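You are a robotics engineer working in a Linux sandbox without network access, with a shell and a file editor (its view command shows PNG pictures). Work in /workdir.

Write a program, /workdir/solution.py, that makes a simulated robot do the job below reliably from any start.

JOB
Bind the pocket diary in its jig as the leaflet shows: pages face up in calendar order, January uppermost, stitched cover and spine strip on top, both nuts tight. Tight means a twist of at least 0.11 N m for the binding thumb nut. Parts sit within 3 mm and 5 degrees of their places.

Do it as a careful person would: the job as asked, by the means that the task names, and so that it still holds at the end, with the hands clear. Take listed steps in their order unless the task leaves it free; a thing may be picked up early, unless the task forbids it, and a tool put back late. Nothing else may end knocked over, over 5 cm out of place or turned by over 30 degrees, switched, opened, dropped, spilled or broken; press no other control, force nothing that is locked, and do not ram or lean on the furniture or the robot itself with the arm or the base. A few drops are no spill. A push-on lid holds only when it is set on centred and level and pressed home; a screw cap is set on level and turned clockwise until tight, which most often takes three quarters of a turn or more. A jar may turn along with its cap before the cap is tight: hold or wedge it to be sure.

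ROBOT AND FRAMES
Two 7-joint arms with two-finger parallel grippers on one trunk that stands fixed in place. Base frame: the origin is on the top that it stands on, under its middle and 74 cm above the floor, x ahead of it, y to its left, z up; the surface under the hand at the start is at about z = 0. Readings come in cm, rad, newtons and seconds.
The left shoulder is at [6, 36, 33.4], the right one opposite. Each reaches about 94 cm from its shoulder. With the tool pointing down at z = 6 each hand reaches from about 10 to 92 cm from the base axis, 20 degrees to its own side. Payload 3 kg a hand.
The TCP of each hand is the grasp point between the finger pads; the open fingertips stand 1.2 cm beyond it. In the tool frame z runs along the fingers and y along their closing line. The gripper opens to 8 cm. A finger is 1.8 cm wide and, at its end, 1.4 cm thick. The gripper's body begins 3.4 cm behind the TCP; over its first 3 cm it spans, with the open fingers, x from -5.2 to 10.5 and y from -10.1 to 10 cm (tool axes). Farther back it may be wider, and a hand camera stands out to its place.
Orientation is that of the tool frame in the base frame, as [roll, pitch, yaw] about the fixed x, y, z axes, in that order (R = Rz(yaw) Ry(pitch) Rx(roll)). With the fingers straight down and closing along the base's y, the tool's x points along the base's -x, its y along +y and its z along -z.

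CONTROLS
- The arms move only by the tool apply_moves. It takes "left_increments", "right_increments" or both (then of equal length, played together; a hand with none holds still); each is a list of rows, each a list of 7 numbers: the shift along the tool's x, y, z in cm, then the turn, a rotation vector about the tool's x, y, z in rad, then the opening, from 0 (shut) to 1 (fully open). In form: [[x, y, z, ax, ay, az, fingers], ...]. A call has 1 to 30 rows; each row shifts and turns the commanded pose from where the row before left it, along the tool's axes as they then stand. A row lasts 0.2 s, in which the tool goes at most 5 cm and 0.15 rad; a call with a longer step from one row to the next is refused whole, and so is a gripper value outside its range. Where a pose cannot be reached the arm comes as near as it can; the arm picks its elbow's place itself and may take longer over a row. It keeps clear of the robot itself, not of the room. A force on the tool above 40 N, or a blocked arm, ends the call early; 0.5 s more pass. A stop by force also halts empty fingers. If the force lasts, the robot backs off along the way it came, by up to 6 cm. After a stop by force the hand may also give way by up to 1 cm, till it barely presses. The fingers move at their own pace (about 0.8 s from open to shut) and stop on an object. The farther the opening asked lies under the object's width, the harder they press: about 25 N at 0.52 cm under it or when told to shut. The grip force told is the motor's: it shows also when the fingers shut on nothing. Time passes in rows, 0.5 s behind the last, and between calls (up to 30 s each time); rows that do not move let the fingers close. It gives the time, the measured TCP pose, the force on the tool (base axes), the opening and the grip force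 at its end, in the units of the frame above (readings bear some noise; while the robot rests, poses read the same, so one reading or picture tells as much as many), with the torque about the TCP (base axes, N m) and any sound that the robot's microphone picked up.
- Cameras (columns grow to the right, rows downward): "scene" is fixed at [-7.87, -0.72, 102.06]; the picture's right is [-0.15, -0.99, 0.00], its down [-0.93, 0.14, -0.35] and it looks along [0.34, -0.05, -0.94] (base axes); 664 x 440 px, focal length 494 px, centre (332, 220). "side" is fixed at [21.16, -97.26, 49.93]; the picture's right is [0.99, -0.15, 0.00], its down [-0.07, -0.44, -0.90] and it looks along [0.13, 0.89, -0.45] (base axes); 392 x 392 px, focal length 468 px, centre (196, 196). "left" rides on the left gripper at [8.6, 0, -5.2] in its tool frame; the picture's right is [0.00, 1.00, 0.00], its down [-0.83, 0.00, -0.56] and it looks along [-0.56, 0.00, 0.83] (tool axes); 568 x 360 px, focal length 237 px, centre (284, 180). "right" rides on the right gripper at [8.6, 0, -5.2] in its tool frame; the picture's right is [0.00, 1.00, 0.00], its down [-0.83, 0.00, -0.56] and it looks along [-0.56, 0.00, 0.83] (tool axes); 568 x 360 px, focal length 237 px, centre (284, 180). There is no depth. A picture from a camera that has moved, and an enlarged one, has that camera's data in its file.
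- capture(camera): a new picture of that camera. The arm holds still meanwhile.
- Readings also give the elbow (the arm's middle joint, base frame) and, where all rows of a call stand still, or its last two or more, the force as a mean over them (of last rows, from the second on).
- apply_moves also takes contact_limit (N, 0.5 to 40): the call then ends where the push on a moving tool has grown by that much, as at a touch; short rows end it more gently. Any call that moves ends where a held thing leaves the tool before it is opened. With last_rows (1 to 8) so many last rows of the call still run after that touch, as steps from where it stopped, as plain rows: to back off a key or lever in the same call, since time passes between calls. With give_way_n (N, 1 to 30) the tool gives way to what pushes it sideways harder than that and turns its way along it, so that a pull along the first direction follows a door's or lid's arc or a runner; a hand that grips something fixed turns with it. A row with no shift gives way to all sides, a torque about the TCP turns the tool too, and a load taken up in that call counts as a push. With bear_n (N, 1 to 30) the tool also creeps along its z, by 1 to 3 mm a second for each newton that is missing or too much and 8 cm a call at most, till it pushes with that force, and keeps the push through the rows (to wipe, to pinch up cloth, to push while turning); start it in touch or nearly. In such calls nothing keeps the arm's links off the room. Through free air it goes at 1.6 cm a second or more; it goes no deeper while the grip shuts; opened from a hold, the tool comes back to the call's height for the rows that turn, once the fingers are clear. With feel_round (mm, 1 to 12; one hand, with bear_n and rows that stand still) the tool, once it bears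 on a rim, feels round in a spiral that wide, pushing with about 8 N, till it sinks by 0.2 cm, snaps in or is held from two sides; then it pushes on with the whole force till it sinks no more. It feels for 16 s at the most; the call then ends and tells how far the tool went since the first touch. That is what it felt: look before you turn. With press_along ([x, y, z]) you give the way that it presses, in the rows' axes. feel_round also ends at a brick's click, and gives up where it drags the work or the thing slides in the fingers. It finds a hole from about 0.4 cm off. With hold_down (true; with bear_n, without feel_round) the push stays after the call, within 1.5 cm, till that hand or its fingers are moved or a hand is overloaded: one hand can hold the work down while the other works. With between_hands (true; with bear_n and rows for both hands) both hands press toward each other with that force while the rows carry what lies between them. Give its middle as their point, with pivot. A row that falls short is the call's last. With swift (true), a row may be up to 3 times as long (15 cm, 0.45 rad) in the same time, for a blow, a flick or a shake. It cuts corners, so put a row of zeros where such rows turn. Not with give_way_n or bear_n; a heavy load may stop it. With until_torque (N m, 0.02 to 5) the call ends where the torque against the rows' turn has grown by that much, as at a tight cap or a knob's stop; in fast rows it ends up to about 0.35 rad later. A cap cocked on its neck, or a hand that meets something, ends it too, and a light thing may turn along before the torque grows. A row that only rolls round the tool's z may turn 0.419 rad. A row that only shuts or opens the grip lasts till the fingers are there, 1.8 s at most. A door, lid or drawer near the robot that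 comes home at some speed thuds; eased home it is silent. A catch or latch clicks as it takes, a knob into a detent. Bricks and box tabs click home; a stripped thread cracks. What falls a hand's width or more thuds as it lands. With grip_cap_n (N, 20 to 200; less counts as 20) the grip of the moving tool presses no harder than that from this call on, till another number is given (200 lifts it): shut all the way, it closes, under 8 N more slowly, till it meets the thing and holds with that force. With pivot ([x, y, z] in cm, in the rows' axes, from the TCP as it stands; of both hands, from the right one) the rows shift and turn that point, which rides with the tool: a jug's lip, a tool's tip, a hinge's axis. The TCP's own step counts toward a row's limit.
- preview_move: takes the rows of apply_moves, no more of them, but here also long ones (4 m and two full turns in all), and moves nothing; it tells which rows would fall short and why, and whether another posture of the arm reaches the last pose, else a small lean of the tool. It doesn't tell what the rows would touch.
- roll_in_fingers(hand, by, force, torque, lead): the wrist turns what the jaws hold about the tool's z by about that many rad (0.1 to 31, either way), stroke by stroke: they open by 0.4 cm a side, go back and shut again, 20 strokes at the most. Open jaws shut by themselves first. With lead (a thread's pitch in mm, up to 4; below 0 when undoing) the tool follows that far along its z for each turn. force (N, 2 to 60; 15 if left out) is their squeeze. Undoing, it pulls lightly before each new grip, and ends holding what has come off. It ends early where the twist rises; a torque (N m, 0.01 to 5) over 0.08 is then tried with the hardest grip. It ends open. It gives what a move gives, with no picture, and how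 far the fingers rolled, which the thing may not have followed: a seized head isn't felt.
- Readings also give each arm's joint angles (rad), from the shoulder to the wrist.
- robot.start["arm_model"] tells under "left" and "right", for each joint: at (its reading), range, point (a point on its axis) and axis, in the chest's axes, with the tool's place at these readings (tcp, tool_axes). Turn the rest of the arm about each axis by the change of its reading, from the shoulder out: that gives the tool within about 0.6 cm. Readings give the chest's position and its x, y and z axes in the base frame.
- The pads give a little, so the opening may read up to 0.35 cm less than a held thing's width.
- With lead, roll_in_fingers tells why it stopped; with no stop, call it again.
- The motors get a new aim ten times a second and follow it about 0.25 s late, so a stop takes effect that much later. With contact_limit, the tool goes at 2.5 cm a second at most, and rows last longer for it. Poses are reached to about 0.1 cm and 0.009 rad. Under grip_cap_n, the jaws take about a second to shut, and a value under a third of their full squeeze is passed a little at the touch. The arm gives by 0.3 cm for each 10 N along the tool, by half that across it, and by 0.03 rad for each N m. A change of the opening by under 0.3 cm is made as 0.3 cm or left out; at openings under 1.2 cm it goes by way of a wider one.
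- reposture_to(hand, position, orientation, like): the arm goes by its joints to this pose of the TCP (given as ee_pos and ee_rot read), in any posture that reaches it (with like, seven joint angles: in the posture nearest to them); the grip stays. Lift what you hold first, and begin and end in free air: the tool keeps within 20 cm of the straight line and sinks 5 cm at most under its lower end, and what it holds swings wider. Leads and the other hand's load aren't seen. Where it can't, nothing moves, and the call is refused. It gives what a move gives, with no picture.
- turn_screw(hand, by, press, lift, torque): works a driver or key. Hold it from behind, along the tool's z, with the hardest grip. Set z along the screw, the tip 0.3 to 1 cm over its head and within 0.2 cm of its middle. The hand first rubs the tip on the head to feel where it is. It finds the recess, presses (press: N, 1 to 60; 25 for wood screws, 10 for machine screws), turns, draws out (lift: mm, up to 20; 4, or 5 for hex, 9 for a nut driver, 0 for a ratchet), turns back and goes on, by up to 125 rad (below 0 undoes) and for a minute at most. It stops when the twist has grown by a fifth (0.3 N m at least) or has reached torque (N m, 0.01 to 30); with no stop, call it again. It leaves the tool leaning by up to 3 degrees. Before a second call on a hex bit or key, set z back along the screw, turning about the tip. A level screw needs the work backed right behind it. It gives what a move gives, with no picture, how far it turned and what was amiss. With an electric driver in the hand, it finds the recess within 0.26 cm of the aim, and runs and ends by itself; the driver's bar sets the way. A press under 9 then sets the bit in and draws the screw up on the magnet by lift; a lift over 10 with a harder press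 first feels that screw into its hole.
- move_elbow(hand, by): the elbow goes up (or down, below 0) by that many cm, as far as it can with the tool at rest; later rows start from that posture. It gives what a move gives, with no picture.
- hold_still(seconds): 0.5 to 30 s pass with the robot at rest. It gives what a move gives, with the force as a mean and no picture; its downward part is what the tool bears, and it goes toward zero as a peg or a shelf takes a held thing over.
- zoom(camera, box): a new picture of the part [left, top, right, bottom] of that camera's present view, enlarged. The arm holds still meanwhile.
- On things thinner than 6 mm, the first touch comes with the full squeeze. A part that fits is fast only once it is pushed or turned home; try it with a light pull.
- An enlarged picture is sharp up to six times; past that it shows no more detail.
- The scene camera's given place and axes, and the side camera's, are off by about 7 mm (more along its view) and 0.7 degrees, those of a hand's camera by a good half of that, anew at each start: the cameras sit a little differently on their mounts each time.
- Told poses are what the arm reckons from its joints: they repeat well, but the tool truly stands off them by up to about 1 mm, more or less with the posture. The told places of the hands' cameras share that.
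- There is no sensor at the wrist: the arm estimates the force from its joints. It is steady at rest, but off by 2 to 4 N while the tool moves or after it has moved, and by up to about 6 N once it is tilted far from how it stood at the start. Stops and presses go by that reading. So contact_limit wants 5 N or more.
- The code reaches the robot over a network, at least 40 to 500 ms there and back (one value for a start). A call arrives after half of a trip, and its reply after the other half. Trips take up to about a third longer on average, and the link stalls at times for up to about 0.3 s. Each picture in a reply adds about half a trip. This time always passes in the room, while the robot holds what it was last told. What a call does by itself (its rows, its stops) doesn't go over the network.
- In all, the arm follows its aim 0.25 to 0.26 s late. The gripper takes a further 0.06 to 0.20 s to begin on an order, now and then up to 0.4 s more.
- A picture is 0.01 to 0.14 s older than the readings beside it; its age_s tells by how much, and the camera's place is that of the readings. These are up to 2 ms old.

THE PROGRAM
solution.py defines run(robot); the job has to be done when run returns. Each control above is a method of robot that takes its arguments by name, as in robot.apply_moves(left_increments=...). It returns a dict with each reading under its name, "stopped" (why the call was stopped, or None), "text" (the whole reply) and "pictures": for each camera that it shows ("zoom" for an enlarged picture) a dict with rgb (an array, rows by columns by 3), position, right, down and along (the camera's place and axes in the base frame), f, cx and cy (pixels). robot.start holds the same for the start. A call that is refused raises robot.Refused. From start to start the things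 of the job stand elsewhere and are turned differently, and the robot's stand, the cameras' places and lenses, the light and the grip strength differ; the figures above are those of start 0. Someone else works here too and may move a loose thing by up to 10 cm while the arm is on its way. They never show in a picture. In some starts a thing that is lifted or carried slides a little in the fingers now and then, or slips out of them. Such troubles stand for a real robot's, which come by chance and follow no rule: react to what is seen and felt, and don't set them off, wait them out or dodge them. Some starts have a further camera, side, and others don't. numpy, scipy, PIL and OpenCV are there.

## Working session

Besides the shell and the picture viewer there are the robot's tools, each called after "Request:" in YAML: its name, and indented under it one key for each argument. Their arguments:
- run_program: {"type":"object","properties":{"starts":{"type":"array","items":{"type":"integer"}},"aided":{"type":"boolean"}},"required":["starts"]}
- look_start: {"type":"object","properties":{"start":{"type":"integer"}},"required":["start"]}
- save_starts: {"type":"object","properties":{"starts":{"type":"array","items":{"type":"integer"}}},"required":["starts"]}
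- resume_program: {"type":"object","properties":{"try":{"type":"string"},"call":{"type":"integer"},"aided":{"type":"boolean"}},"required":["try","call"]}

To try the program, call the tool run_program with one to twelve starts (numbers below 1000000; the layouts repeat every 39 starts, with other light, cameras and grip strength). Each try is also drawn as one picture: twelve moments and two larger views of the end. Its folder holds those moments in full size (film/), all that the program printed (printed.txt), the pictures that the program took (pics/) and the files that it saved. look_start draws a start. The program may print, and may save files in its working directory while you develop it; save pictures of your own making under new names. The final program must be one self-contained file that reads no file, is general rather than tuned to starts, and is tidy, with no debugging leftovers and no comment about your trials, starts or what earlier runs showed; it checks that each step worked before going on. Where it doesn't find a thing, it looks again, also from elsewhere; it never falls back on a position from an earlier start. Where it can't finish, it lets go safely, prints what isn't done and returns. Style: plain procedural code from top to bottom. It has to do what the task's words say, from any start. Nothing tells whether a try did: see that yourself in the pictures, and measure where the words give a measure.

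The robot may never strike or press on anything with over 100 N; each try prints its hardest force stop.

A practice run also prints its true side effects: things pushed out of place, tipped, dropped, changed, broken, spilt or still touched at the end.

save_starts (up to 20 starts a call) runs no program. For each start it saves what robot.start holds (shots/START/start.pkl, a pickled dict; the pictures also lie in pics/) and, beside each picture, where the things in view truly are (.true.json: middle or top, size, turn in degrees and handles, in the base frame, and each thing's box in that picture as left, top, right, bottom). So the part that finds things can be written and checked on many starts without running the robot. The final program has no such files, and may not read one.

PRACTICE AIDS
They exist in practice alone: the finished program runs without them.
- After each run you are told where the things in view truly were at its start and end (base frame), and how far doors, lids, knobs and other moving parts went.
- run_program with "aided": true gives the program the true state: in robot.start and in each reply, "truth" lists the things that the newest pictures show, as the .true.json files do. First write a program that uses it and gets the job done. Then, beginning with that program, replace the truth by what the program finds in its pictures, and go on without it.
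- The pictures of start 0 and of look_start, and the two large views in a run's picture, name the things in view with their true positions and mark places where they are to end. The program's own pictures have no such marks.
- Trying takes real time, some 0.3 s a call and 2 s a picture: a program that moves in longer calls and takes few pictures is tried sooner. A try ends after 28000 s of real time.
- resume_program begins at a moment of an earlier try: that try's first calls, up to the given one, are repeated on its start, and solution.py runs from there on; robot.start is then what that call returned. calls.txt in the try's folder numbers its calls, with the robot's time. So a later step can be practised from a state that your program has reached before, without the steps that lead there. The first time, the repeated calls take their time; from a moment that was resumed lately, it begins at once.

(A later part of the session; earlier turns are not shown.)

```bash
cd /workdir && ls && cat mk.sh && cat exp/t6.py && cat src/debug.py && cat st.sh lg.sh ed.py
```

```text
CL0.npy
CR0.npy
dev.py
ed.py
edit1.py
edit2.py
edit3.py
edit4.py
edit5.py
exp
g1.py
g2.py
g3.py
g4.py
g5.py
grid.py
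layouts.json
lg.sh
mL0.npy
mk.sh
mont.py
pics
runs
rv.py
shots
solution.py
src
st.sh
start0
stats1.py
t0.py
t1.py
t10.py
t11.py
t12.py
t13.py
t14.py
t15.py
t2.py
t3.py
t4.py
t5.py
t6.py
t7.py
t8.py
t9.py
vdev.py
view
#!/bin/sh
cat src/sol.py src/debug.py $1 > solution.py; python3 -c "import ast;ast.parse(open('solution.py').read())"

def run(robot):
    robot = _Robot(robot)
    state.update(robot=robot, reading=robot.start, hand=None, load=None, opening=8, mat={}, wide={}, seat=np.eye(4), top=BED, mount=dict.fromkeys(['scene', *SIDE], np.eye(4)))
    rng = np.random.default_rng(int(robot.start['left_ee_pos'][0] * 100))
    try:
        set_up()
        stack(ORDER[0])
        for k in range(4):
            take('nut')
            _p('TAKEN', [(t['centre'], t['tilt']) for t in look()['truth'] if 'nut' in t['name'] and t['centre'][2] > 3])
            travel(in_lane(40, state['jig'][1, 3] + rng.choice([-1, 1]) * 38, 10, 0))
            fingers(3); call('hold_still', seconds=1)
            survey()
            for t in [t for t in _D['truth'] if 'nut' in t['name']]:
                _p('DROPPED', t['centre'], t['tilt'], how_nut_rests(shift(*t['centre'][:2], 0))[0])
                if t['tilt'] < 10: hide(state['survey'], block(3, 3, 2), shift(*t['centre'][:2], 0))
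            if all(t['tilt'] < 10 for t in _D['truth'] if 'nut' in t['name']): survey()
    except Exception:
        print(_tb.format_exc()[-300:])
    _pickle.dump((_D.get('views'), {k: state.get(k) for k in ('mat', 'mount', 'jig', 'leaflet', 'seat', 'top')}), open('x_views.pkl', 'wb'))


# ================= debugging wrapper (development only)
import time as _time, pickle as _pickle, traceback as _tb, inspect as _inspect
from PIL import Image as _Image
np.set_printoptions(precision=2, suppress=True, linewidth=200)
_D = dict(n=0, truth=[], t0=_time.time(), depth=0)
_LOG = open('log.txt', 'w')
def _p(*a):
    print(f"{state['reading']['clock']:.0f}s c{_D.get('calls',0)}", ' ' * _D['depth'], *a, flush=True, file=_LOG)
def _s(v):
    if isinstance(v, np.ndarray) and v.shape == (4, 4):
        w = v @ DOWN if v[2, 2] < 0 else v
        return f"[{v[0,3]:.2f} {v[1,3]:.2f} {v[2,3]:.2f} y{np.degrees(heading(w)):.1f} l{np.degrees(lean(v)):.1f}]"
    if isinstance(v, dict): return f"v{v.get('n')}"
    if isinstance(v, (tuple, list)): return '(' + ','.join(_s(x) for x in v) + ')'
    if isinstance(v, (float, np.floating)): return f'{v:.2f}'
    return str(v)
def _truth(name, pose):
    key = {'spine strip': 'spine strip', **dict.fromkeys(NUTS, 'thumb nut'), 'front cover': 'front cover'}.get(name, name)
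    T = [t for t in _D['truth'] if key in t['name']]
    if not T or pose is None: return ''
    t = min(T, key=lambda t: norm(np.array(t['centre'][:2]) - pose[:2, 3]))
    return f"T{t['centre'][:2]} z{t['foot_top_z'][0]} y{t['yaw']+90:.0f} l{t['tilt']}"
class _Robot:
    def __init__(self, r): self.r = r; self.start = r.start; self.Refused = r.Refused
    def __getattr__(self, k):
        def f(**a):
            _D['calls'] = _D.get('calls', 0) + 1
            t = _time.time()
            out = getattr(self.r, k)(**a)
            _D[k] = _D.get(k, 0) + 1; _D['t_'+k] = _D.get('t_'+k, 0.) + _time.time() - t
            if out.get('truth') is not None and k in ('capture', 'zoom'): _D['truth'] = out['truth']
            extra = [l for l in out['text'].split('\n') if l and not l.startswith(('stopped', 'left_', 'right_', 'chest', 'clock')) and 'joints allow' not in l and 'stops so far' not in l]
            if k in ('apply_moves', 'roll_in_fingers', 'reposture_to') and (out['stopped'] or extra):
                h = state['hand']; _p('   !', k, str(out['stopped'] or '').replace('the force on the tool changed by as much as was asked','touch')[:50], ' | '.join(extra)[:200], out[h + '_ee_pos'], 'F', out[h + '_force'], 'w', out[h + '_width'], 'q', out[h + '_joint angles'] if 'reach' in out['text'] or k != 'apply_moves' else '')
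            if k == 'preview_move' and 'every row is in reach' not in out['text'] and VERBOSE > 1: _p('   preview', out['text'][:200].replace('\n', ' '))
            return out
        return f
VERBOSE = 1
def _wrap(name, before=False):
    f = globals()[name]
    def g(*a, **k):
        if before: _p(name, *[_s(x) for x in a])
        _D['depth'] += before
        try: out = f(*a, **k)
        finally: _D['depth'] -= before
        tr = ''
        if name in ('refine', 'spot', 'locate'): tr = _truth(a[1], out[0] if name == 'refine' else out)
        if name == 'refine' and not np.any(a[3]): _p(' share', _s(out[1]))
        elif name == 'refine': _p(' refine', _s(a[0]), a[1][:6], _s(out), 'd', (inv(a[2]) @ out[0])[:3, 3], tr)
        elif name == 'spot': _p(' spot', _s(a[0]), a[1][:6], _s(out), tr)
        elif name == 'choose_grip': _p(' grip', out[0][0], np.degrees(out[0][1:3]), out[0][3:], 'previews', _D.get('preview_move'))
        elif name == 'fingers': _p(' fingers', a[0], '->', width(), _s(tool()), 'q', np.array(state['reading'][state['hand'] + '_joint angles']))
        elif name == 'calibrate': _p(' mount', state['mount'][a[0]][:3, 3], np.degrees(Rotation.from_matrix(state['mount'][a[0]][:3, :3]).as_rotvec()), _s(state['jig']), state['mat'][a[0]])
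        elif name == 'fit':
            if len(a[3]) == 9: _p(' calib share', _s(out[1]), len(a[0]))
        elif name == 'roll':
            if 'until_torque' in k: _p(' probe', out)
        else: _p('=', name, _s(out))
        return out
    globals()[name] = g
for _n in ('refine', 'spot', 'choose_grip', 'fingers', 'calibrate', 'fit', 'is_seated', 'close_on', 'roll', 'how_nut_rests'):
    _wrap(_n)
for _n in ('stack', 'pick', 'thread', 'set_down', 'fasten', 'start_nut', 'screw_down', 'survey', 'fetch', 'check_tight', 'move_nuts_clear'):
    _wrap(_n, True)
_look = look
def look(*a, **k):
    v = _look(*a, **k); _D['n'] += 1; v['n'] = _D['n']
    d = {k: (x.astype(np.uint8) if k in ('rgb', 'clear') else x) for k, x in v.items()}
    d['jpg'] = cv2.imencode('.jpg', d.pop('rgb'), [1, 97, cv2.IMWRITE_JPEG_SAMPLING_FACTOR, cv2.IMWRITE_JPEG_SAMPLING_FACTOR_444])[1]; d['clear'] = cv2.imencode('.png', d['clear'])[1]
    d['truth'] = _D['truth']; _D.setdefault('views', {})[v['n']] = d
    return v
_run = run
def run(robot):
    try:
        _run(_Robot(robot))
    except Exception:
        print(_tb.format_exc())
    _pickle.dump((_D.get('views'), {k: state.get(k) for k in ('mat', 'mount', 'jig', 'leaflet', 'seat', 'top')}), open('x_views.pkl', 'wb'))
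    _p('real', round(_time.time() - _D['t0']), {k: round(v) for k, v in _D.items() if isinstance(v, (int, float))}, 'cpu', round(_time.process_time()))
#!/bin/sh
# st.sh RUN : one line of counts a start
for d in runs/$1_start*; do f=$d/log.txt; [ -f $f ] || f=$d/printed.txt
echo "${d#*_} left=$(grep -c 'left the tool' $f) pickNone=$(grep -c '= pick None' $f) picks=$(grep -c '= pick \[' $f) grips=$(grep -c ' grip ' $f) setdown=$(grep -c '= set_down' $f) unseated=$(grep -c 'is_seated False' $f) missed=$(grep -c 'close_on False' $f) nostart=$(grep -c 'start_nut None' $f) gone=$(grep -c 'screw_down gone' $f) loose=$(grep -c 'screw_down loose' $f) reach=$(grep -c 'out of reach' $f) surveys=$(grep -c '= survey' $f) | $(tail -2 $d/printed.txt | grep -v '^real' | tail -1 | cut -c1-70)"; done
#!/bin/sh
# lg.sh RUN START FROM_REGEX N [GREP]
f=runs/$1_start$2/log.txt; [ -f $f ] || f=runs/$1_start$2/printed.txt
sed -n "/$3/,\$p" $f | grep -E "${5:-.}" | sed 's/ q \[.*//; s/apply_moves//; s/  */ /g; s/ l0\.0\]/]/g' | cut -c1-150 | head -$4
s=open('src/sol.py').read()
def rep(a,b):
    global s
    assert s.count(a)==1,(s.count(a),a)
    s=s.replace(a,b)
def cut(a,b,new):
    global s
    i=s.index(a); j=s.index(b,i) if b else len(s)
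    s=s[:i]+new+s[j:]
def save(): open('src/sol.py','w').write(s)
```

```bash
cd /workdir && sed -n 1,420p src/sol.py
```

```text
"""Bind the pocket diary: stack covers, page blocks and spine strip on the posts in the jig, then tighten both nuts.

Lengths are in cm, angles in rad, poses are 4 x 4 matrices. A thing's own frame has its origin under its middle,
x along its length and the holes or posts toward +y.
"""
from itertools import product

import cv2
import numpy as np
from numpy.linalg import inv, norm
from scipy.ndimage import uniform_filter1d
from scipy.spatial.transform import Rotation

ORDER = ['back cover', 'purple page block', 'orange page block', 'blue page block', 'yellow page block',
         'green page block', 'pink page block', 'front cover', 'spine strip']
NUTS = ['nut', 'lying nut', 'upturned nut']
SIZES = {**dict.fromkeys(ORDER, (10.4, 5.5, .4)), 'back cover': (10.8, 5.8, .3), 'front cover': (10.8, 5.8, .3),
         'spine strip': (10, 1.5, .4), **dict.fromkeys(NUTS, (1.74, 1.74, 1.25)), 'jig': (16.94, 11.94, .88),
         'leaflet': (4, 42, 0)}
LIES_AT = {**dict.fromkeys(ORDER, 2), 'spine strip': 1.6, **dict.fromkeys(NUTS, 0)}
# Colours relative to the table mat, as log(RB/GG), log(R/B) and log brightness, then their tolerances.
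COLOURS = {
    'mat': (0, 0, -.2, .16, .16, 1.2),
    'jig': (.12, .68, -.1, .18, .22, .8),
    'screw': (.24, .02, .1, .2, .23, 1.2),
    'board': (.32, .48, -.7, .15, .3, 1),
    'leaflet': (.24, .08, .2, .12, .13, .7),
    'back cover': (.21, .17, .2, .15, .16, .7),
    'purple page block': (.94, -.22, -.15, .3, .25, 1),
    'orange page block': (.16, 1.08, -.15, .2, .28, 1),
    'blue page block': (.25, -.65, -.1, .24, .28, 1),
    'yellow page block': (-.46, .98, -.05, .26, .29, 1),
    'green page block': (-.52, .06, -.1, .23, .22, 1),
    'pink page block': (.91, .27, 0, .25, .22, 1),
    'front cover': (.21, .15, .2, .15, .16, .7),
    'spine strip': (.55, .66, -.65, .14, .38, 1),
    **dict.fromkeys(NUTS, (-.28, 1.12, -.4, .42, .55, 1.4))}
POSTS = np.array([[3.3, 1.9, 0], [-3.3, 1.9, 0]])
BED, WALL_TOP, POST_TIP, STACK_TOP = 2.6, 3.5, 6.8, 6.0
LANE_HEIGHT = 10.5
STROKE, TIGHT = 4.4, .12
TILTS = [0, 15, 28, 40, 48, 54, 58, -12, -20, -28]
SIDE = {'left': 1, 'right': -1}
BASES = {'left': np.array([6, 36]), 'right': np.array([6, -36])}
READY_JOINTS = [0, -.45, 0, 2.7, 0, .9, 0]
PARKED_JOINTS = [.9, .15, -2.5, 2.15, .1, 1.1, 0]
DOWN = np.diag([-1., 1, -1, 1])
CELL = .25
GRID = np.stack(np.meshgrid(np.arange(-8, 72, CELL), np.arange(-80, 64, CELL), indexing='ij'), -1)

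state = {}


class Trouble(Exception):
    """A step cannot be finished."""


# ---------------------------------------------------------------- geometry

def frame(position, rotation):
    pose = np.eye(4)
    pose[:3, :3], pose[:3, 3] = rotation, position
    return pose


def shift(x=0., y=0., z=0., rx=0., ry=0., rz=0.):
    return frame([x, y, z], Rotation.from_rotvec([rx, ry, rz]).as_matrix())


def carry(pose, points):
    return np.asarray(points) @ pose[:3, :3].T + pose[:3, 3]


def heading(pose):
    return np.arctan2(pose[1, 0] - pose[0, 1], pose[0, 0] + pose[1, 1])


def lean(pose):
    return np.arccos(min(abs(pose[2, 2]), 1))


def level(pose, height):
    return shift(*pose[:2, 3], height, rz=heading(pose))


def apart(one, other):
    return norm(one[:3, 3] - other[:3, 3])


def block(length, width, high, low=0.):
    return np.array([[x * length / 2, y * width / 2, z] for x in (-1, 1) for y in (-1, 1) for z in (low, high)])


def lathe(profile, x=0., y=0.):
    turn = np.linspace(0, 2 * np.pi, 32, endpoint=False)
    return np.vstack([np.c_[x + r * np.cos(turn), y + r * np.sin(turn), np.full(32, z)] for r, z in profile])


def model_of(name):
    """The convex solids, each with its colour, whose outlines show a thing in a picture."""
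    if name == 'jig':
        screws = [(lathe([(.35, 1), (.35, 1.1)], x, y), 'screw') for x in (-7.4, 7.4) for y in (-4.8, 4.8)]
        return [(block(*SIZES[name]), name)] + screws
    if name in NUTS:
        rests = [np.eye(4), shift(.6, 0, .87, ry=-np.pi / 2), shift(z=1.25, rx=np.pi)][NUTS.index(name)]
        return [(carry(rests, lathe([(.74, 0), (.87, .14), (.87, .92), (.8, 1), (.6, 1.14), (.3, 1.23), (.01, 1.25)])), name)]
    if name in ('post', 'posts'):
        profile = [(.25, state['top']), (.25, POST_TIP - .25), (.18, POST_TIP - .07), (.01, POST_TIP)]
        return [(lathe(profile, x, y), 'nut') for x, y, _ in (POSTS if name == 'posts' else [(0, 0, 0)])]
    if name == 'back cover':
        return [(block(10.3, 5.3, .3, .3), name)]
    return [(block(*SIZES[name]), name)]


# ---------------------------------------------------------------- pictures

def pixels(view, points):
    """Array indices (column, row) of points given in the camera's frame."""
    return points[..., :2] / np.maximum(points[..., 2:], .5) * view['f'] + view['centre']


def sample(image, at):
    return cv2.remap(image, at[..., 0].astype(np.float32), at[..., 1].astype(np.float32), cv2.INTER_LINEAR)


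def chroma(rgb):
    return np.log(rgb + 4) @ np.float32([[1, 1, 1 / 3], [-2, 0, 1 / 3], [1, -1, 1 / 3]])


def mat_colour(rgb):
    """The commonest greenish colour of a picture."""
    tones = chroma(cv2.blur(rgb, (3, 3))).reshape(-1, 3)
    tones = tones[(tones[:, 2] > 3.6) & (tones[:, 0] < -.2)]
    counts, a, b = np.histogram2d(tones[:, 0], tones[:, 1], 60, [[-.7, -.1], [-.3, .35]])
    i, j = np.unravel_index(cv2.GaussianBlur(counts, (0, 0), 2).argmax(), counts.shape)
    return np.median(tones[np.hypot(tones[:, 0] - a[i], tones[:, 1] - b[j]) < .07], 0)


def likeness(view, rgb, colour):
    tone = np.array(COLOURS[colour])
    return 1 / (1 + (((chroma(rgb) - state['mat'][view['name']] - tone[:3]) / tone[3:]) ** 2).sum(-1) ** 2)


def camera_of(view):
    return view['told'] @ state['mount'][view['name']]


def hide(view, solid, pose):
    """Leave the part of a picture that a solid covers out of all later searches."""
    corners = pixels(view, carry(inv(camera_of(view)) @ pose, solid))
    cv2.fillConvexPoly(view['clear'], cv2.convexHull(corners.astype(np.int32)), 0)


def look(name=None, zoom_on=None, times=2):
    """Take a picture, by default with the working hand, and if asked enlarged around a point."""
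    name = name or state['hand']
    if zoom_on is None:
        picture = state['robot'].capture(camera=name)['pictures'][name]
    else:
        wide = state['wide'][name]
        size = 2 * wide['centre'] + 1
        half = size / 2 / times
        moved = wide['tool'] @ inv(tool()) if name in SIDE else np.eye(4)
        middle = pixels(wide, carry(inv(camera_of(wide)) @ moved, zoom_on)).clip(half, size - half)
        box = np.r_[middle - half, middle + half].astype(int).tolist()
        picture = state['robot'].zoom(camera=name, box=box)['pictures']['zoom']
    axes = Rotation.from_matrix(np.transpose([picture['right'], picture['down'], picture['along']]))
    view = {'name': name, 'rgb': picture['rgb'].astype(np.float32), 'f': picture['f'],
            'centre': np.array([picture['cx'], picture['cy']]) - .5, 'told': frame(picture['position'], axes.as_matrix()),
            'clear': np.zeros(picture['rgb'].shape[:2], np.float32)}
    view['clear'][3:-3, 3:-3] = 1
    if name in SIDE:
        view['tool'] = tool()
        pad = block(2, 1.6, 1.25, -1) + [0, .8, 0]
        shank = np.array([[x, y, z] for x in (-1.1, 1.1) for y, z in [(.7, -.8), (1.7, 1), (3.5, -3.4), (2, -3.4)]])
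        for solid in (pad, shank):
            for side in (-1, 1):
                hide(view, (solid + [0, width() / 2 - .15, 0]) * [1, side, 1], view['tool'])
    if zoom_on is None:
        state['wide'][name] = view
    return view


def from_above(view, height):
    """A picture laid onto the grid at this height, and where on the grid it shows anything."""
    at = pixels(view, carry(inv(camera_of(view)), np.dstack([GRID, np.full(GRID.shape[:2], height)])))
    return sample(view['rgb'], at), sample(view['clear'], at)


def spot(view, name, height, near=(0, -5), within=77):
    """The pose at which a thing's colour and size match a picture best, or None if they match nowhere."""
    rgb, seen = from_above(view, height + SIZES[name][2] / 2)
    match = likeness(view, rgb, name) * seen
    if name == 'back cover':
        flower = seen * (chroma(rgb)[..., 0] - state['mat'][view['name']][0] > .9)
        match -= 5 * flower
    half = np.array(SIZES[name][:2]) / 2
    reach = int(norm(half + 1) / CELL)
    offsets = np.dstack(np.mgrid[-reach:reach + 1, -reach:reach + 1]) * CELL
    allowed = norm(GRID - near, axis=2) < within
    best, pose = .25, None
    for yaw in np.radians([0] if name in NUTS else range(-30, 31, 2) if name == 'leaflet' else range(-90, 90, 6)):
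        turned = offsets @ shift(rz=yaw)[:2, :2]
        outside = norm(offsets, axis=2) - half[0] if name in NUTS else (abs(turned) - half).max(2)
        inner = outside < -.1
        ring = (outside > .4) & (outside < 1) & (name != 'leaflet' or turned[..., 0] < 0)
        scores = cv2.filter2D(match, -1, inner / inner.sum()) - 2 * cv2.filter2D(match.clip(0), -1, ring / ring.sum())
        cell = np.unravel_index((scores * allowed).argmax(), scores.shape)
        if scores[cell] * allowed[cell] > best:
            best, pose = scores[cell], shift(*GRID[cell], height, rz=yaw)
    return pose


def outline(view, solid, to_camera):
    """Points along the silhouette of a convex solid, with their pixels and outward normals."""
    corners = pixels(view, carry(to_camera, solid))
    hull = cv2.convexHull(corners.astype(np.float32), returnPoints=False)[:, 0]
    hull = np.r_[hull, hull[0]]
    sides = np.diff(corners[hull], axis=0)
    lengths = norm(sides, axis=1) + 1e-9
    along = np.r_[0, np.cumsum(lengths)]
    steps = np.linspace(0, along[-1], int(np.clip(along[-1] / 5, 12, 200)), endpoint=False)
    points = np.stack([np.interp(steps, along, c) for c in solid[hull].T], 1)
    normals = (sides[:, ::-1] * [1, -1] / lengths[:, None])[np.searchsorted(along, steps, 'right') - 1]
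    return points, pixels(view, carry(to_camera, points)), normals


def find_edges(view, solid, colour, to_camera, reach):
    """Search across a solid's expected outline for the step from its colour to another."""
    points, at, normals = outline(view, solid, to_camera)
    clear = sample(view['clear'], at[None])[0] > .99
    points, at, normals = points[clear], at[clear], normals[clear]
    if not clear.any():
        return points, at, normals, np.zeros(0)
    steps = np.arange(-reach - 5, reach + 5.1, .5)
    line = at[:, None] + steps[:, None] * normals[:, None]
    rgb = np.mean([sample(view['rgb'], line + k * normals[:, None, ::-1] * [1, -1]) for k in (-2, -1, 0, 1, 2)], 0)
    slope = norm(np.gradient(uniform_filter1d(rgb, 3, axis=1), axis=1), axis=2)
    inside = likeness(view, uniform_filter1d(rgb, 4, axis=1), colour)
    drop = np.clip(np.roll(inside, 6, 1) - np.roll(inside, -6, 1), 0, 1)
    peak = (slope >= np.roll(slope, 1, 1)) & (slope >= np.roll(slope, -1, 1)) & (abs(steps) <= reach)
    score = drop * np.sqrt(slope) * peak * (sample(view['clear'], line) > .99)
    row, best = np.arange(len(at)), score.argmax(1)
    before, top, after = (slope[row, np.clip(best + k, 0, len(steps) - 1)] for k in (-1, 0, 1))
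    offset = steps[best] + .25 * np.clip((after - before) / (2 * top - before - after + 1e-6), -1, 1)
    weight = (score[row, best] > 0) * np.clip(drop[row, best] / .4, 0, 1) ** 2
    return points, at + offset[:, None] * normals, normals, weight


def fit(views, name, place, slack, reaches):
    """Find the numbers x, each about as large as its slack, with which place(x, view) lays a thing's
    outlines on the pictures. Also gives the share of those outlines that the pictures confirm."""
    slack = np.maximum(slack, 1e-6)
    x = np.zeros(len(slack))
    for reach in reaches:
        found = [[find_edges(v, *solid, place(x, v), reach) for solid in model_of(name)] for v in views]
        edges = [[np.concatenate(column) for column in zip(*solids)] for solids in found]
        weight = np.concatenate([e[3] for e in edges])

        def misfit(x):
            return np.concatenate([((pixels(v, carry(place(x, v), points)) - at) * normals).sum(1)
                                   for v, (points, at, normals, _) in zip(views, edges)])

        for scale in (1, .5, .3, .2, .2):
            miss = misfit(x)
            slopes = np.stack([misfit(x + d) - miss for d in np.diag(slack) * 1e-3], 1) * 1e3
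            trust = weight / (1 + (miss / (scale * reach)) ** 2) ** 2 / (.2 * reach + .9) ** 2
            x = x - slack * np.linalg.solve(slopes.T * trust @ slopes + np.eye(len(x)), slopes.T @ (trust * miss) + x / slack)
    return x, np.sum(weight * (abs(misfit(x)) < 1.5)) / max(len(weight), 12)


def refine(views, name, pose, slack, reaches=(20, 10, 5, 3)):
    """A thing's pose fitted to pictures, with slack along and about its own axes, and the share confirmed."""
    x, share = fit(views, name, lambda x, view: inv(camera_of(view)) @ pose @ shift(*x), slack, reaches)
    return pose @ shift(*x), share


def locate(views, name, guess):
    """The pose of a thing that lies about at the guess, or None."""
    tilt = 0 if name in NUTS else .1
    pose, _ = refine(views, name, guess, (1, 1, 1 if len(views) > 1 or tilt else 0, tilt, tilt, .1))
    for height in (LIES_AT[name], 0):
        if abs(pose[2, 3] - height) < .3 and lean(pose) < (.25 if name == 'spine strip' else .06):
            pose, _ = refine(views, name, level(pose, height), (.3, .3, 0, 0, 0, .03), (5, 3))
    if refine(views[-1:], name, pose, np.zeros(6), (3,))[1] < .35:
        return None
    if name in ORDER[:-1]:
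        holes = lathe([(.08, SIZES[name][2]), (.2, SIZES[name][2])])[None] + POSTS[:, None]
        bright = [sample(views[0]['rgb'], pixels(views[0], carry(inv(camera_of(views[0])) @ pose, holes * side))).mean()
                  for side in ([1, 1, 1], [1, -1, 1])]
        if bright[1] < .85 * bright[0]:
            pose = pose @ shift(rz=np.pi)
    return pose


# ---------------------------------------------------------------- moving

def call(control, **arguments):
    state['reading'] = getattr(state['robot'], control)(**arguments)
    return state['reading']


def tool(hand=None):
    hand = hand or state['hand']
    return frame(state['reading'][f'{hand}_ee_pos'], Rotation.from_euler('xyz', state['reading'][f'{hand}_ee_rot']).as_matrix())


def width():
    return state['reading'][f"{state['hand']}_width"]


def rows_through(poses, step, turn):
    rows = []
    for start, end in zip(poses, poses[1:]):
        twist = Rotation.from_matrix(start[:3, :3].T @ end[:3, :3]).as_rotvec()
        count = int(max(apart(start, end) / step, norm(twist) / turn)) + 1
        for k in range(count):
            axes = start[:3, :3] @ Rotation.from_rotvec(twist * k / count).as_matrix()
            rows.append([*axes.T @ (end[:3, 3] - start[:3, 3]) / count, *twist / count, state['opening'] / 8])
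    return np.array(rows).tolist()


def move(*poses, step=4., turn=.14, **options):
    """Take the working hand through these poses; tells whether it got there without being stopped."""
    rows = rows_through([tool(), *poses], step, turn)
    for first in range(0, len(rows), 30):
        reply = call('apply_moves', **{f"{state['hand']}_increments": rows[first:first + 30]}, **options)
        if reply['stopped'] or 'out of reach' in reply['text']:
            return False
    return True


def raise_by(height, **options):
    return move(shift(z=height) @ tool(), **options)


def fingers(opening):
    state['opening'] = opening
    call('apply_moves', **{f"{state['hand']}_increments": [[0, 0, 0, 0, 0, 0, opening / 8]]})


def middle_yaw(hand, pose):
    """The upright tool's yaw at this place with the wrist in the middle of its range."""
    out = pose[:2, 3] - BASES[hand]
    return np.arctan2(out[1], out[0]) - SIDE[hand] * np.pi / 4


def stance(hand, pose):
    """A tool pose as position, yaw within the wrist's range, and lean."""
    middle = middle_yaw(hand, pose)
    yaw = middle + (heading(pose @ DOWN) - middle + np.pi) % (2 * np.pi) - np.pi
    return np.r_[pose[:3, 3], yaw, Rotation.from_matrix((shift(rz=-yaw) @ pose @ DOWN)[:3, :3]).as_rotvec()[:2]]


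def in_lane(x, y, z, yaw, roll=0., pitch=0.):
    """The nearest tool pose in the free lane between the robot and the leaflet, above all the work."""
    least = max(28, *[base[0] + np.sqrt(max(31 ** 2 - (y - base[1]) ** 2, 0)) for base in BASES.values()])
    return shift(np.clip(x, least, 41), y, max(z, LANE_HEIGHT), rz=yaw) @ shift(rx=roll, ry=pitch) @ DOWN


def route(hand, start, end):
    first, last = stance(hand, start), stance(hand, end)
    count = int(max(abs(last[1] - first[1]) / 14, abs(last[3] - first[3]) / 1.2)) + 2
    return [in_lane(*between) for between in np.linspace(first, last, count)] + [end]


def travel(pose):
    return move(*route(state['hand'], tool(), pose))


def reachable(*poses):
    """Whether the working hand can travel to the first of these poses and go on through the others."""
    hand = state['hand']
    rows = rows_through([tool(), *route(hand, tool(), poses[0]), *poses[1:]], 100, 3)
    try:
        return 'every row is in reach' in state['robot'].preview_move(**{f'{hand}_increments': rows})['text']
    except state['robot'].Refused:
        return False


def swing_to(pose, joints):
    reply = call('reposture_to', hand=state['hand'], position=pose[:3, 3].tolist(), like=joints,
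                 orientation=Rotation.from_matrix(pose[:3, :3]).as_euler('xyz').tolist())
    if reply['stopped']:
        raise Trouble(f"the {state['hand']} arm was stopped")


def ready_pose():
    return shift(40, 36 * SIDE[state['hand']], 20) @ DOWN


def park():
    """Swing the working arm out to its side, out of the other arm's and the scene camera's way."""
    hand = state['hand']
    if hand is None:
        return
    if not travel(ready_pose()):
        move(shift(*in_lane(*tool()[:2, 3], 0, 0)[:2, 3], 22) @ frame([0, 0, 0], tool()[:3, :3]))
        if tool()[2, 3] < 16:
            raise Trouble(f'the {hand} arm is stuck')
        swing_to(ready_pose(), READY_JOINTS)
    swing_to(shift(5, 86 * SIDE[hand], 35, rz=1.55 * SIDE[hand]) @ DOWN, PARKED_JOINTS)
    state['hand'] = None


def use(hand):
    """Make this the working hand, its arm in a posture with the elbow straight up."""
    if hand != state['hand'] or abs(state['reading'][f'{hand}_joint angles'][2]) > 1:
        park()
        state['hand'] = hand
        swing_to(ready_pose(), READY_JOINTS)


# ---------------------------------------------------------------- the room

def finger_points(opening):
    return np.array([[x, side * (opening / 2 + y), z] for x in (-.9, 0, .9) for side in (-1, 1) for y in (0, .7, 1.4)
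                     for z in (1.2, 0, -1.5)])
```

```bash
cd /workdir && sed -n 420,800p src/sol.py
```

```text
def body_points():
    palm = [[x, y, z] for x, z in [(-2, -3.4), (-1, -3.4), (0, -3.4), (1, -3.4), (2, -3.4), (-3, -6), (3, -6), (-3, -10), (3, -10)]
            for y in np.arange(-10, 10.1, .5)]
    back = [[x, y, z] for x, z in [(-3, -3.8), (-4, -4.1), (-5.2, -4.6), (-5.2, -7), (-5.2, -10)] for y in np.arange(-4, 4.1, .5)]
    camera = [[x, y, z] for x, z in [(5, -5), (7, -4.2), (10.5, -5), (11, -6), (10, -8)] for y in np.arange(-2.5, 2.6, .5)]
    return np.vstack([palm, back, camera, lathe([(5, z) for z in range(-28, -11, 4)])])


BODY = body_points()


def gap(points, boxes):
    """The least distance of points from boxes, each given by its middle, half sizes and a rounding."""
    beyond = [(abs(carry(inv(centre), points)) - half, radius) for centre, half, radius in boxes]
    return min((norm(by.clip(0), axis=1) + by.max(1).clip(None, 0)).min() - radius for by, radius in beyond)


def diary_box(top):
    return state['jig'], (5.4, 2.9, top), 0


def clutter(points):
    """How much of the boards, the strip rest and the jig lies under these points, from 0 to 1."""
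    return sample(state['clutter'], ((points[None, :, :2] - GRID[0, 0]) / CELL)[..., ::-1])[0]


def clearance(pose, opening, top):
    """How far the hand at this pose stays from the leaflet, the camera mast, the arms' bases, the boards, the jig
    and a diary that is stacked up to this height."""
    jig, body = state['jig'], carry(pose, BODY)
    boxes = [(state['leaflet'] @ shift(-2.5, ry=.42), (0, 21, 30), 1),
             (np.eye(4), (0, 0, 4), 5), (shift(-2, 0, 10.2), (9.3, 2.3, 1.2), .3), (shift(2, ry=-.18), (0, 0, 60), 2.5),
             *[(shift(*base), (0, 0, 40), 8) for base in BASES.values()],
             *[(jig @ shift(end), (1.8, 3.6, WALL_TOP), 0) for end in (-4.8, 4.8)],
             *[(jig @ shift(*post), (0, 0, POST_TIP - .3), .3) for post in POSTS]]
    boxes += [(jig @ shift(*post), (0, 0, STACK_TOP + .4), .9) for post in POSTS if top > STACK_TOP - .1]
    return min(gap(carry(pose, finger_points(opening)), boxes), gap(body, [*boxes, diary_box(top)]),
               (body[:, 2] - 2.2 * (clutter(body) > .3)).min())


def strain(hand, pose, opening, top):
    """How awkward a tool pose is for want of room or reach; infinite where it cannot be taken."""
    wrist = norm(carry(pose, [0, 0, -20])[:2] - BASES[hand])
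    room = clearance(pose, opening, top) if 25 < wrist < 81 else -np.inf
    if room < -.3:
        return np.inf
    return 6 * max(.5 - room, 0) + 30 * max(.1 - room, 0) + .3 * max(31 - wrist, 0) + .1 * max(wrist - 70, 0)


def survey():
    """Look at the whole table with both arms out of the way."""
    park()
    view = state['survey'] = look('scene')
    state['mat'].setdefault('scene', mat_colour(view['rgb']))
    rgb, seen = from_above(view, .6)
    wooden = np.maximum(likeness(view, rgb, 'board'), likeness(view, rgb, 'jig')) * seen > .4
    wooden = cv2.morphologyEx(wooden.astype(np.float32), cv2.MORPH_OPEN, np.ones((3, 3)))
    state['clutter'] = cv2.GaussianBlur(wooden, (0, 0), .5 / CELL)
    return view


def calibrate(hand):
    """Look at the jig with the wrist turned several ways, to learn how the camera sits and where the jig is."""
    use(hand)
    views = []
    for yaw, height in [(0, 16), (-.9, 10), (0, 10), (.9, 13), (1.8, 10)]:
        pose = in_lane(*state['jig'][:2, 3], height, -SIDE[hand] * yaw)
        if reachable(pose) and travel(pose):
            views.append(look())
    if len(views) < 3:
        raise Trouble(f'the {hand} hand does not reach the jig')
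    state['mat'][hand] = mat_colour(np.vstack([view['rgb'] for view in views]))
    guess, _ = refine(views, 'jig', state['jig'], (2, 2, 0, 0, 0, .05), (40, 20, 10))
    x, share = fit(views, 'jig', lambda x, view: inv(view['told'] @ shift(*x[:6])) @ guess @ shift(*x[6:8], rz=x[8]),
                   (.4, .4, .4, .01, .01, .01, .5, .5, .02), (20, 10, 5, 3, 3))
    if share < .4:
        raise Trouble(f'the {hand} camera does not see the jig clearly')
    state['mount'][hand] = shift(*x[:6])
    state['jig'] = guess @ shift(*x[6:8], rz=x[8])


def set_up():
    for hand in SIDE:
        state['hand'] = hand
        park()
    view = survey()
    jig = state['jig'] = spot(view, 'jig', 0)
    if jig is None:
        raise Trouble('the jig was not found')
    for hand in ('right', 'left'):
        calibrate(hand)
    state['mount']['scene'] = inv(view['told']) @ shift(*(state['jig'] - jig)[:3, 3]) @ view['told']
    state['leaflet'] = spot(view, 'leaflet', 0, (60, 0), 40)
    if state['leaflet'] is None:
        raise Trouble('the leaflet was not found')


def table_views():
    """Pictures of the table: the last survey, new ones, then what the hands' cameras see from several places."""
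    yield state['survey']
    for _ in range(2):
        yield survey()
    for hand in ('right', 'left'):
        for y, yaw in [(55, 0), (55, 2.6), (20, 2.6), (20, 0), (-5, 0), (-5, 2.6)]:
            use(hand)
            pose = in_lane(30, SIDE[hand] * y, 26, -SIDE[hand] * yaw)
            if reachable(pose) and travel(pose):
                yield look()


# ---------------------------------------------------------------- picking up and setting down

def open_width(name):
    return SIZES[name][1] + (1.7 if name in NUTS else 2.1)


def grip_on(name, yaw, tilt, offset):
    """The tool's pose in a thing's frame; the fingertips reach a little under a flat part and stay above a nut's base."""
    leaning = shift(.5 * np.sin(tilt), ry=tilt) @ DOWN
    tips, body = (-carry(leaning, points)[:, 2].min() for points in (finger_points(0), BODY))
    under = (.3 if name == 'spine strip' else .45) + .4 * abs(np.sin(tilt))
    height = max(tips + .2, body + .12) if name in NUTS else tips - under
    return shift(offset, 0, height, rz=yaw) @ leaning


def goal_of(name, jig):
    """Where a part is to end, given where the jig is seen."""
    below = ORDER[:ORDER.index(name)]
    return jig @ state['seat'] @ shift(0, POSTS[0, 1] * (name == 'spine strip'), BED + sum(SIZES[n][2] for n in below))


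def way_in(pose):
    return [pose @ shift(z=-back) for back in (7.5 / np.cos(lean(pose)), 3, 0)]


def grip_cost(name, pose, hand, yaw, tilt, offset, direct):
    """Upright, central grips are best, and direct ones, with which the hand can also put the thing in its place,
    or turn a fallen nut over. The diary should not hide the thing, nor a board lie under the fingers."""
    grip = grip_on(name, yaw, tilt, offset)
    at, top = pose @ grip, STACK_TOP if direct and name == 'nut' else state['top']
    cost = 2 * abs(tilt) + .3 * abs(offset) + .15 * abs(stance(hand, at)[3]) + (0 if direct else 2.5)
    if name in ORDER:
        cost += 5 * abs(np.sin(yaw))
        if direct:
            cost += strain(hand, level(goal_of(name, state['jig']), POST_TIP - 1) @ grip, SIZES[name][1], top)
    elif direct and name == 'nut' and not 36 < norm(state['jig'][:2, 3] - BASES[hand]) < 72:
        return np.inf
    else:
        cost += 4 * clutter(carry(at, finger_points(open_width(name)))).mean()
    hidden = gap(np.linspace(carry(at, [8.6, 0, -6]), pose[:3, 3] + [0, 0, .8], 15), [diary_box(top)]) < .7
    return cost + hidden + max(strain(hand, between, open_width(name), top) for between in way_in(at))


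def grips(name):
    """The ways to take a thing: hand, yaw, tilt, offset along it, and whether that is direct."""
    around, along = range(0, 360, 15), [0, 180]
    direct, other = {
        'nut': [(around, [0], [0]), (around, TILTS, [0])],
        'lying nut': [([0], [0, -12, -20], [0]), (along, TILTS, [0])],
        'upturned nut': [(around, [-28], [0]), (around, TILTS, [0])],
        'back cover': [(along, [0], [0])] * 2,
    }.get(name, [(along, TILTS, [0, -1.5, 1.5]), (along + [-22, 22, 158, 202], TILTS, [0, -2, 2, -3.6, 3.6])])
    return [choice for kind, (yaws, tilts, offsets) in [(True, direct), (False, other)]
            for choice in product(SIDE, np.radians(yaws), np.radians(tilts), offsets, [kind])]


def is_handy(name, pose):
    """Whether a hand could easily take a thing from here with a direct grip."""
    return any(grip_cost(name, pose, *choice) < 1 + 2 * abs(choice[2]) * (name in NUTS) for choice in grips(name) if choice[-1])


def choose_grip(name, pose, failed):
    """Take up the hand with the best grip that has room, reaches the thing and can take it on from there."""
    costs = {choice: grip_cost(name, pose, *choice) + failed.count(choice) for choice in grips(name)}
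    while min(costs.values()) < np.inf:
        choice = min(costs, key=lambda choice: costs[choice] + .5 * (choice[0] != state['hand']))
        costs[choice] = np.inf
        hand, grip = choice[0], grip_on(name, *choice[1:4])
        way = way_in(pose @ grip)
        onward = route(hand, way[0], way[0])[:1]
        if name in ORDER and choice[-1]:
            goal = goal_of(name, state['jig'])
            onward = route(hand, way[0], level(goal, LANE_HEIGHT - 1) @ grip) + [goal @ grip]
        use(hand)
        if reachable(*way, way[0], *onward):
            return choice, grip
    raise Trouble(f'no hand reaches the {name}')


def holding(name):
    return state['opening'] == 0 and abs(width() - SIZES[name][1] + .05) < .3


def close_on(name, at):
    """Go down to a grip, or nearly, if the fingertips meet what the thing lies on, and shut the fingers."""
    if not move(at @ shift(z=-1), at, step=.3, contact_limit=6):
        raise_by(.1)
        if apart(tool(), at) > .9:
            return False
    fingers(0)
    return holding(name)


def find_near(view, name, pose):
    """A thing's pose in a hand's picture, where it was expected or else near by, at whatever height; or None."""
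    eye = camera_of(view)[:3, 3]
    for within, height in product([3, 14], dict.fromkeys([pose[2, 3], 0, 2, 4])):
        guess = spot(view, name, height, pose[:2, 3], within) if height < eye[2] - 5 else None
        if guess is not None:
            turn = heading(pose) - heading(guess)
            found = locate([view], name, guess @ shift(rz=turn if name in NUTS else np.pi * (np.cos(turn) < 0)))
            if found is not None:
                return found
    return None


def pick(name, pose):
    """Look closely at a thing and lift it, noting its pose in the tool's frame. Gives where it lay, or None."""
    failed = []
    for _ in range(5):
        choice, grip = choose_grip(name, pose, failed)
        state['opening'] = open_width(name)
        if not travel(way_in(pose @ grip)[0]):
            failed.append(choice)
            continue
        views = [look()]
        if name in NUTS:
            hide_posts(views[0])
        planned, pose = pose, find_near(views[0], name, pose)
        if pose is None:
            return None
        if apart(pose, planned) > 2 or np.cos(heading(pose) - heading(planned)) < .95:
            continue
        move(way_in(pose @ grip)[1], contact_limit=8)
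        views.append(look())
        planned, pose = pose, locate(views, name, pose)
        if pose is None:
            pose = planned
        elif close_on(name, pose @ grip):
            lay = pose
            if name in ORDER:
                squared = pose @ shift(choice[3], rz=np.arctan(np.tan(choice[1]))) @ shift(-choice[3])
                lay, _ = refine([look()], name, squared, (.3, .3, 0, 0, 0, .05))
            state.update(load=name, held=inv(tool()) @ lay, direct=choice[-1])
            raise_by(1)
            move(way_in(pose @ grip)[0])
            if holding(name):
                return lay
        failed.append(choice)
        fingers(open_width(name))
        move(way_in(pose @ grip)[0])
    return None


def hide_posts(view):
    """Keep the brass posts and the nuts on them from being taken for a loose thing."""
    for post in POSTS:
        hide(view, block(2.3, 2.3, POST_TIP + .7, state['top']), state['jig'] @ shift(*post))


def resting_place(view, pose):
    """What seems to lie at this pose may rest nearer to the camera, on the diary or on the jig's base."""
    eye, seen = camera_of(view)[:3, 3], carry(pose, [0, 0, .5])
    for height, half in [(min(state['top'], STACK_TOP - .4), (5.4, 2.9)), (1, np.divide(SIZES['jig'][:2], 2))]:
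        point = eye + (seen - eye) * (eye[2] - height - .5) / (eye[2] - seen[2])
        if np.all(abs(carry(inv(state['jig']), point)[:2]) < half):
            return shift(*point[:2], height, rz=heading(pose))
    return pose


def search(view, name, *area):
    """Where a thing lies loose in a picture, or None; the next search of that picture passes over it."""
    hide(view, block(30, 44, 0) + [15, 0, 0], state['leaflet'] @ shift(-2, ry=-1.1))
    if name in NUTS:
        hide_posts(view)
    pose = spot(view, name, LIES_AT[name], *area)
    if pose is None:
        return None
    hide(view, block(*np.add(SIZES[name], .5)), pose)
    return resting_place(view, pose)


def how_nut_rests(pose):
    """Tell from above whether a nut stands upright, lies on its side or shows its hole. Gives that name and its pose."""
    park()
    view = look('scene', pose[:3, 3], 6)
    fits = [(name, *refine([view], name, pose @ shift(rz=yaw), (.5, .5, 0, 0, 0, .15), (10, 5, 3, 2)))
            for name, yaw in [('nut', 0), *product(['lying nut'], np.radians(range(0, 360, 30)))]]
    name, pose, share = max(fits, key=lambda fitted: fitted[2] + .1 * (fitted[0] == 'nut'))
    hole, face = (sample(view['rgb'], pixels(view, carry(inv(camera_of(view)) @ pose, lathe([(r, 1.25)]))[None])).mean()
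                  for r in (.1, .5))
    return 'upturned nut' if name == 'nut' and hole < .55 * face else name, pose


def fetch(name):
    """Find a thing and pick it up. Gives where it lay."""
    for view in table_views():
        pose = search(view, name)
        if pose is not None:
            lay = pick(*how_nut_rests(pose) if name == 'nut' and view['name'] == 'scene' else (name, pose))
            if lay is not None:
                return lay
    raise Trouble(f'the {name} was not found or could not be picked up')


def set_down():
    """Lay the held thing on a free spot of the mat where it is handy; gives that place."""
    hand, name, held = state['hand'], state['load'], state['held']
    rgb, seen = from_above(state['survey'], 0)
    free = cv2.medianBlur((likeness(state['survey'], rgb, 'mat') * seen > .3).astype(np.uint8), 5)
    room = cv2.distanceTransform(free, cv2.DIST_L2, 5)[::8, ::8] * CELL
    places = [place for place in GRID[::8, ::8][room > max(SIZES[name][0] / 2 + 1.5, 4)]
              if 17 < place[0] < 51 and min(norm(place - base) for base in BASES.values()) > 26]
    options = product(places, [0, -np.pi / 2, np.pi / 2])
    for place, turn in sorted(options, key=lambda option: norm(option[0] - tool()[:2, 3]) + 10 * abs(option[1])):
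        pose = shift(*place, rz=heading(tool() @ held) + turn)
        at = pose @ inv(held)
        above = shift(z=7.5) @ at
        if strain(hand, shift(z=.5) @ at, open_width(name), state['top']) < .6 and is_handy(name, pose) \
                and reachable(above, at) and travel(above) and move(shift(z=2.5) @ at):
            move(shift(z=-.3) @ at, step=.3, contact_limit=5)
            raise_by(.05)
            fingers(open_width(name))
            move(above)
            hide(state['survey'], block(*SIZES[name]), pose)
            return pose
    raise Trouble(f'there is no free place for the {name}')


def take(name):
    """Pick up a thing, and take it again from the mat until the grip suits its place.
    A fallen nut is turned over by setting it down with the hand leaning the other way."""
    lay = fetch(name)
    for _ in range(10):
        if state['load'] != name:
            if state['direct']:
                state.update(load=name, held=inv(grip_on(name, 0, np.radians(53), 0)))
            set_down()
            lay = None
        elif state['direct'] and (name in ORDER or abs(lay[2, 3]) < .01 and abs(state['held'][2, 3] - 1.4) < .25):
            return
        else:
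            lay = pick(name, set_down())
        if lay is None:
            survey()
            lay = fetch(name)
    raise Trouble(f'the {name} could not be gripped well')


# ---------------------------------------------------------------- stacking

def see_jig(view):
    jig, share = refine([view], 'jig', state['jig'], (.15, .15, .1, 0, 0, .003), (10, 5, 3))
    return jig if share > .4 else state['jig']


def see_held(view, name):
    """Take the held part's pose in the tool's frame from a picture. Tells whether it is still there."""
    for reaches in [(10, 5, 3), (60, 40, 20, 10, 5, 3)]:
        pose, share = refine([view], name, view['tool'] @ state['held'], (1, .1, .5, .02, .2, .01), reaches)
        if share > .6 and holding(name):
            state['held'] = inv(view['tool']) @ pose
            return True
    return False


def line_up(name, rim, nudge):
    """Bring the held part over its place step by step, judging part and jig from the same picture each time."""
    for step, above in enumerate([1.2, .7, .4, .4, .4, .4, .4]):
        view = look()
        if not see_held(view, name):
            return False
        part = view['tool'] @ state['held']
        hide(view, block(*np.add(SIZES[name], .2), -.1), part)
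        target = level(goal_of(name, see_jig(view)), rim + above) @ shift(*nudge)
        if step > 2 and norm((carry(part, POSTS) - carry(target, POSTS))[:, :2], axis=1).max() < .06:
            break
        move(target @ inv(state['held']), step=.5)
    return True
```

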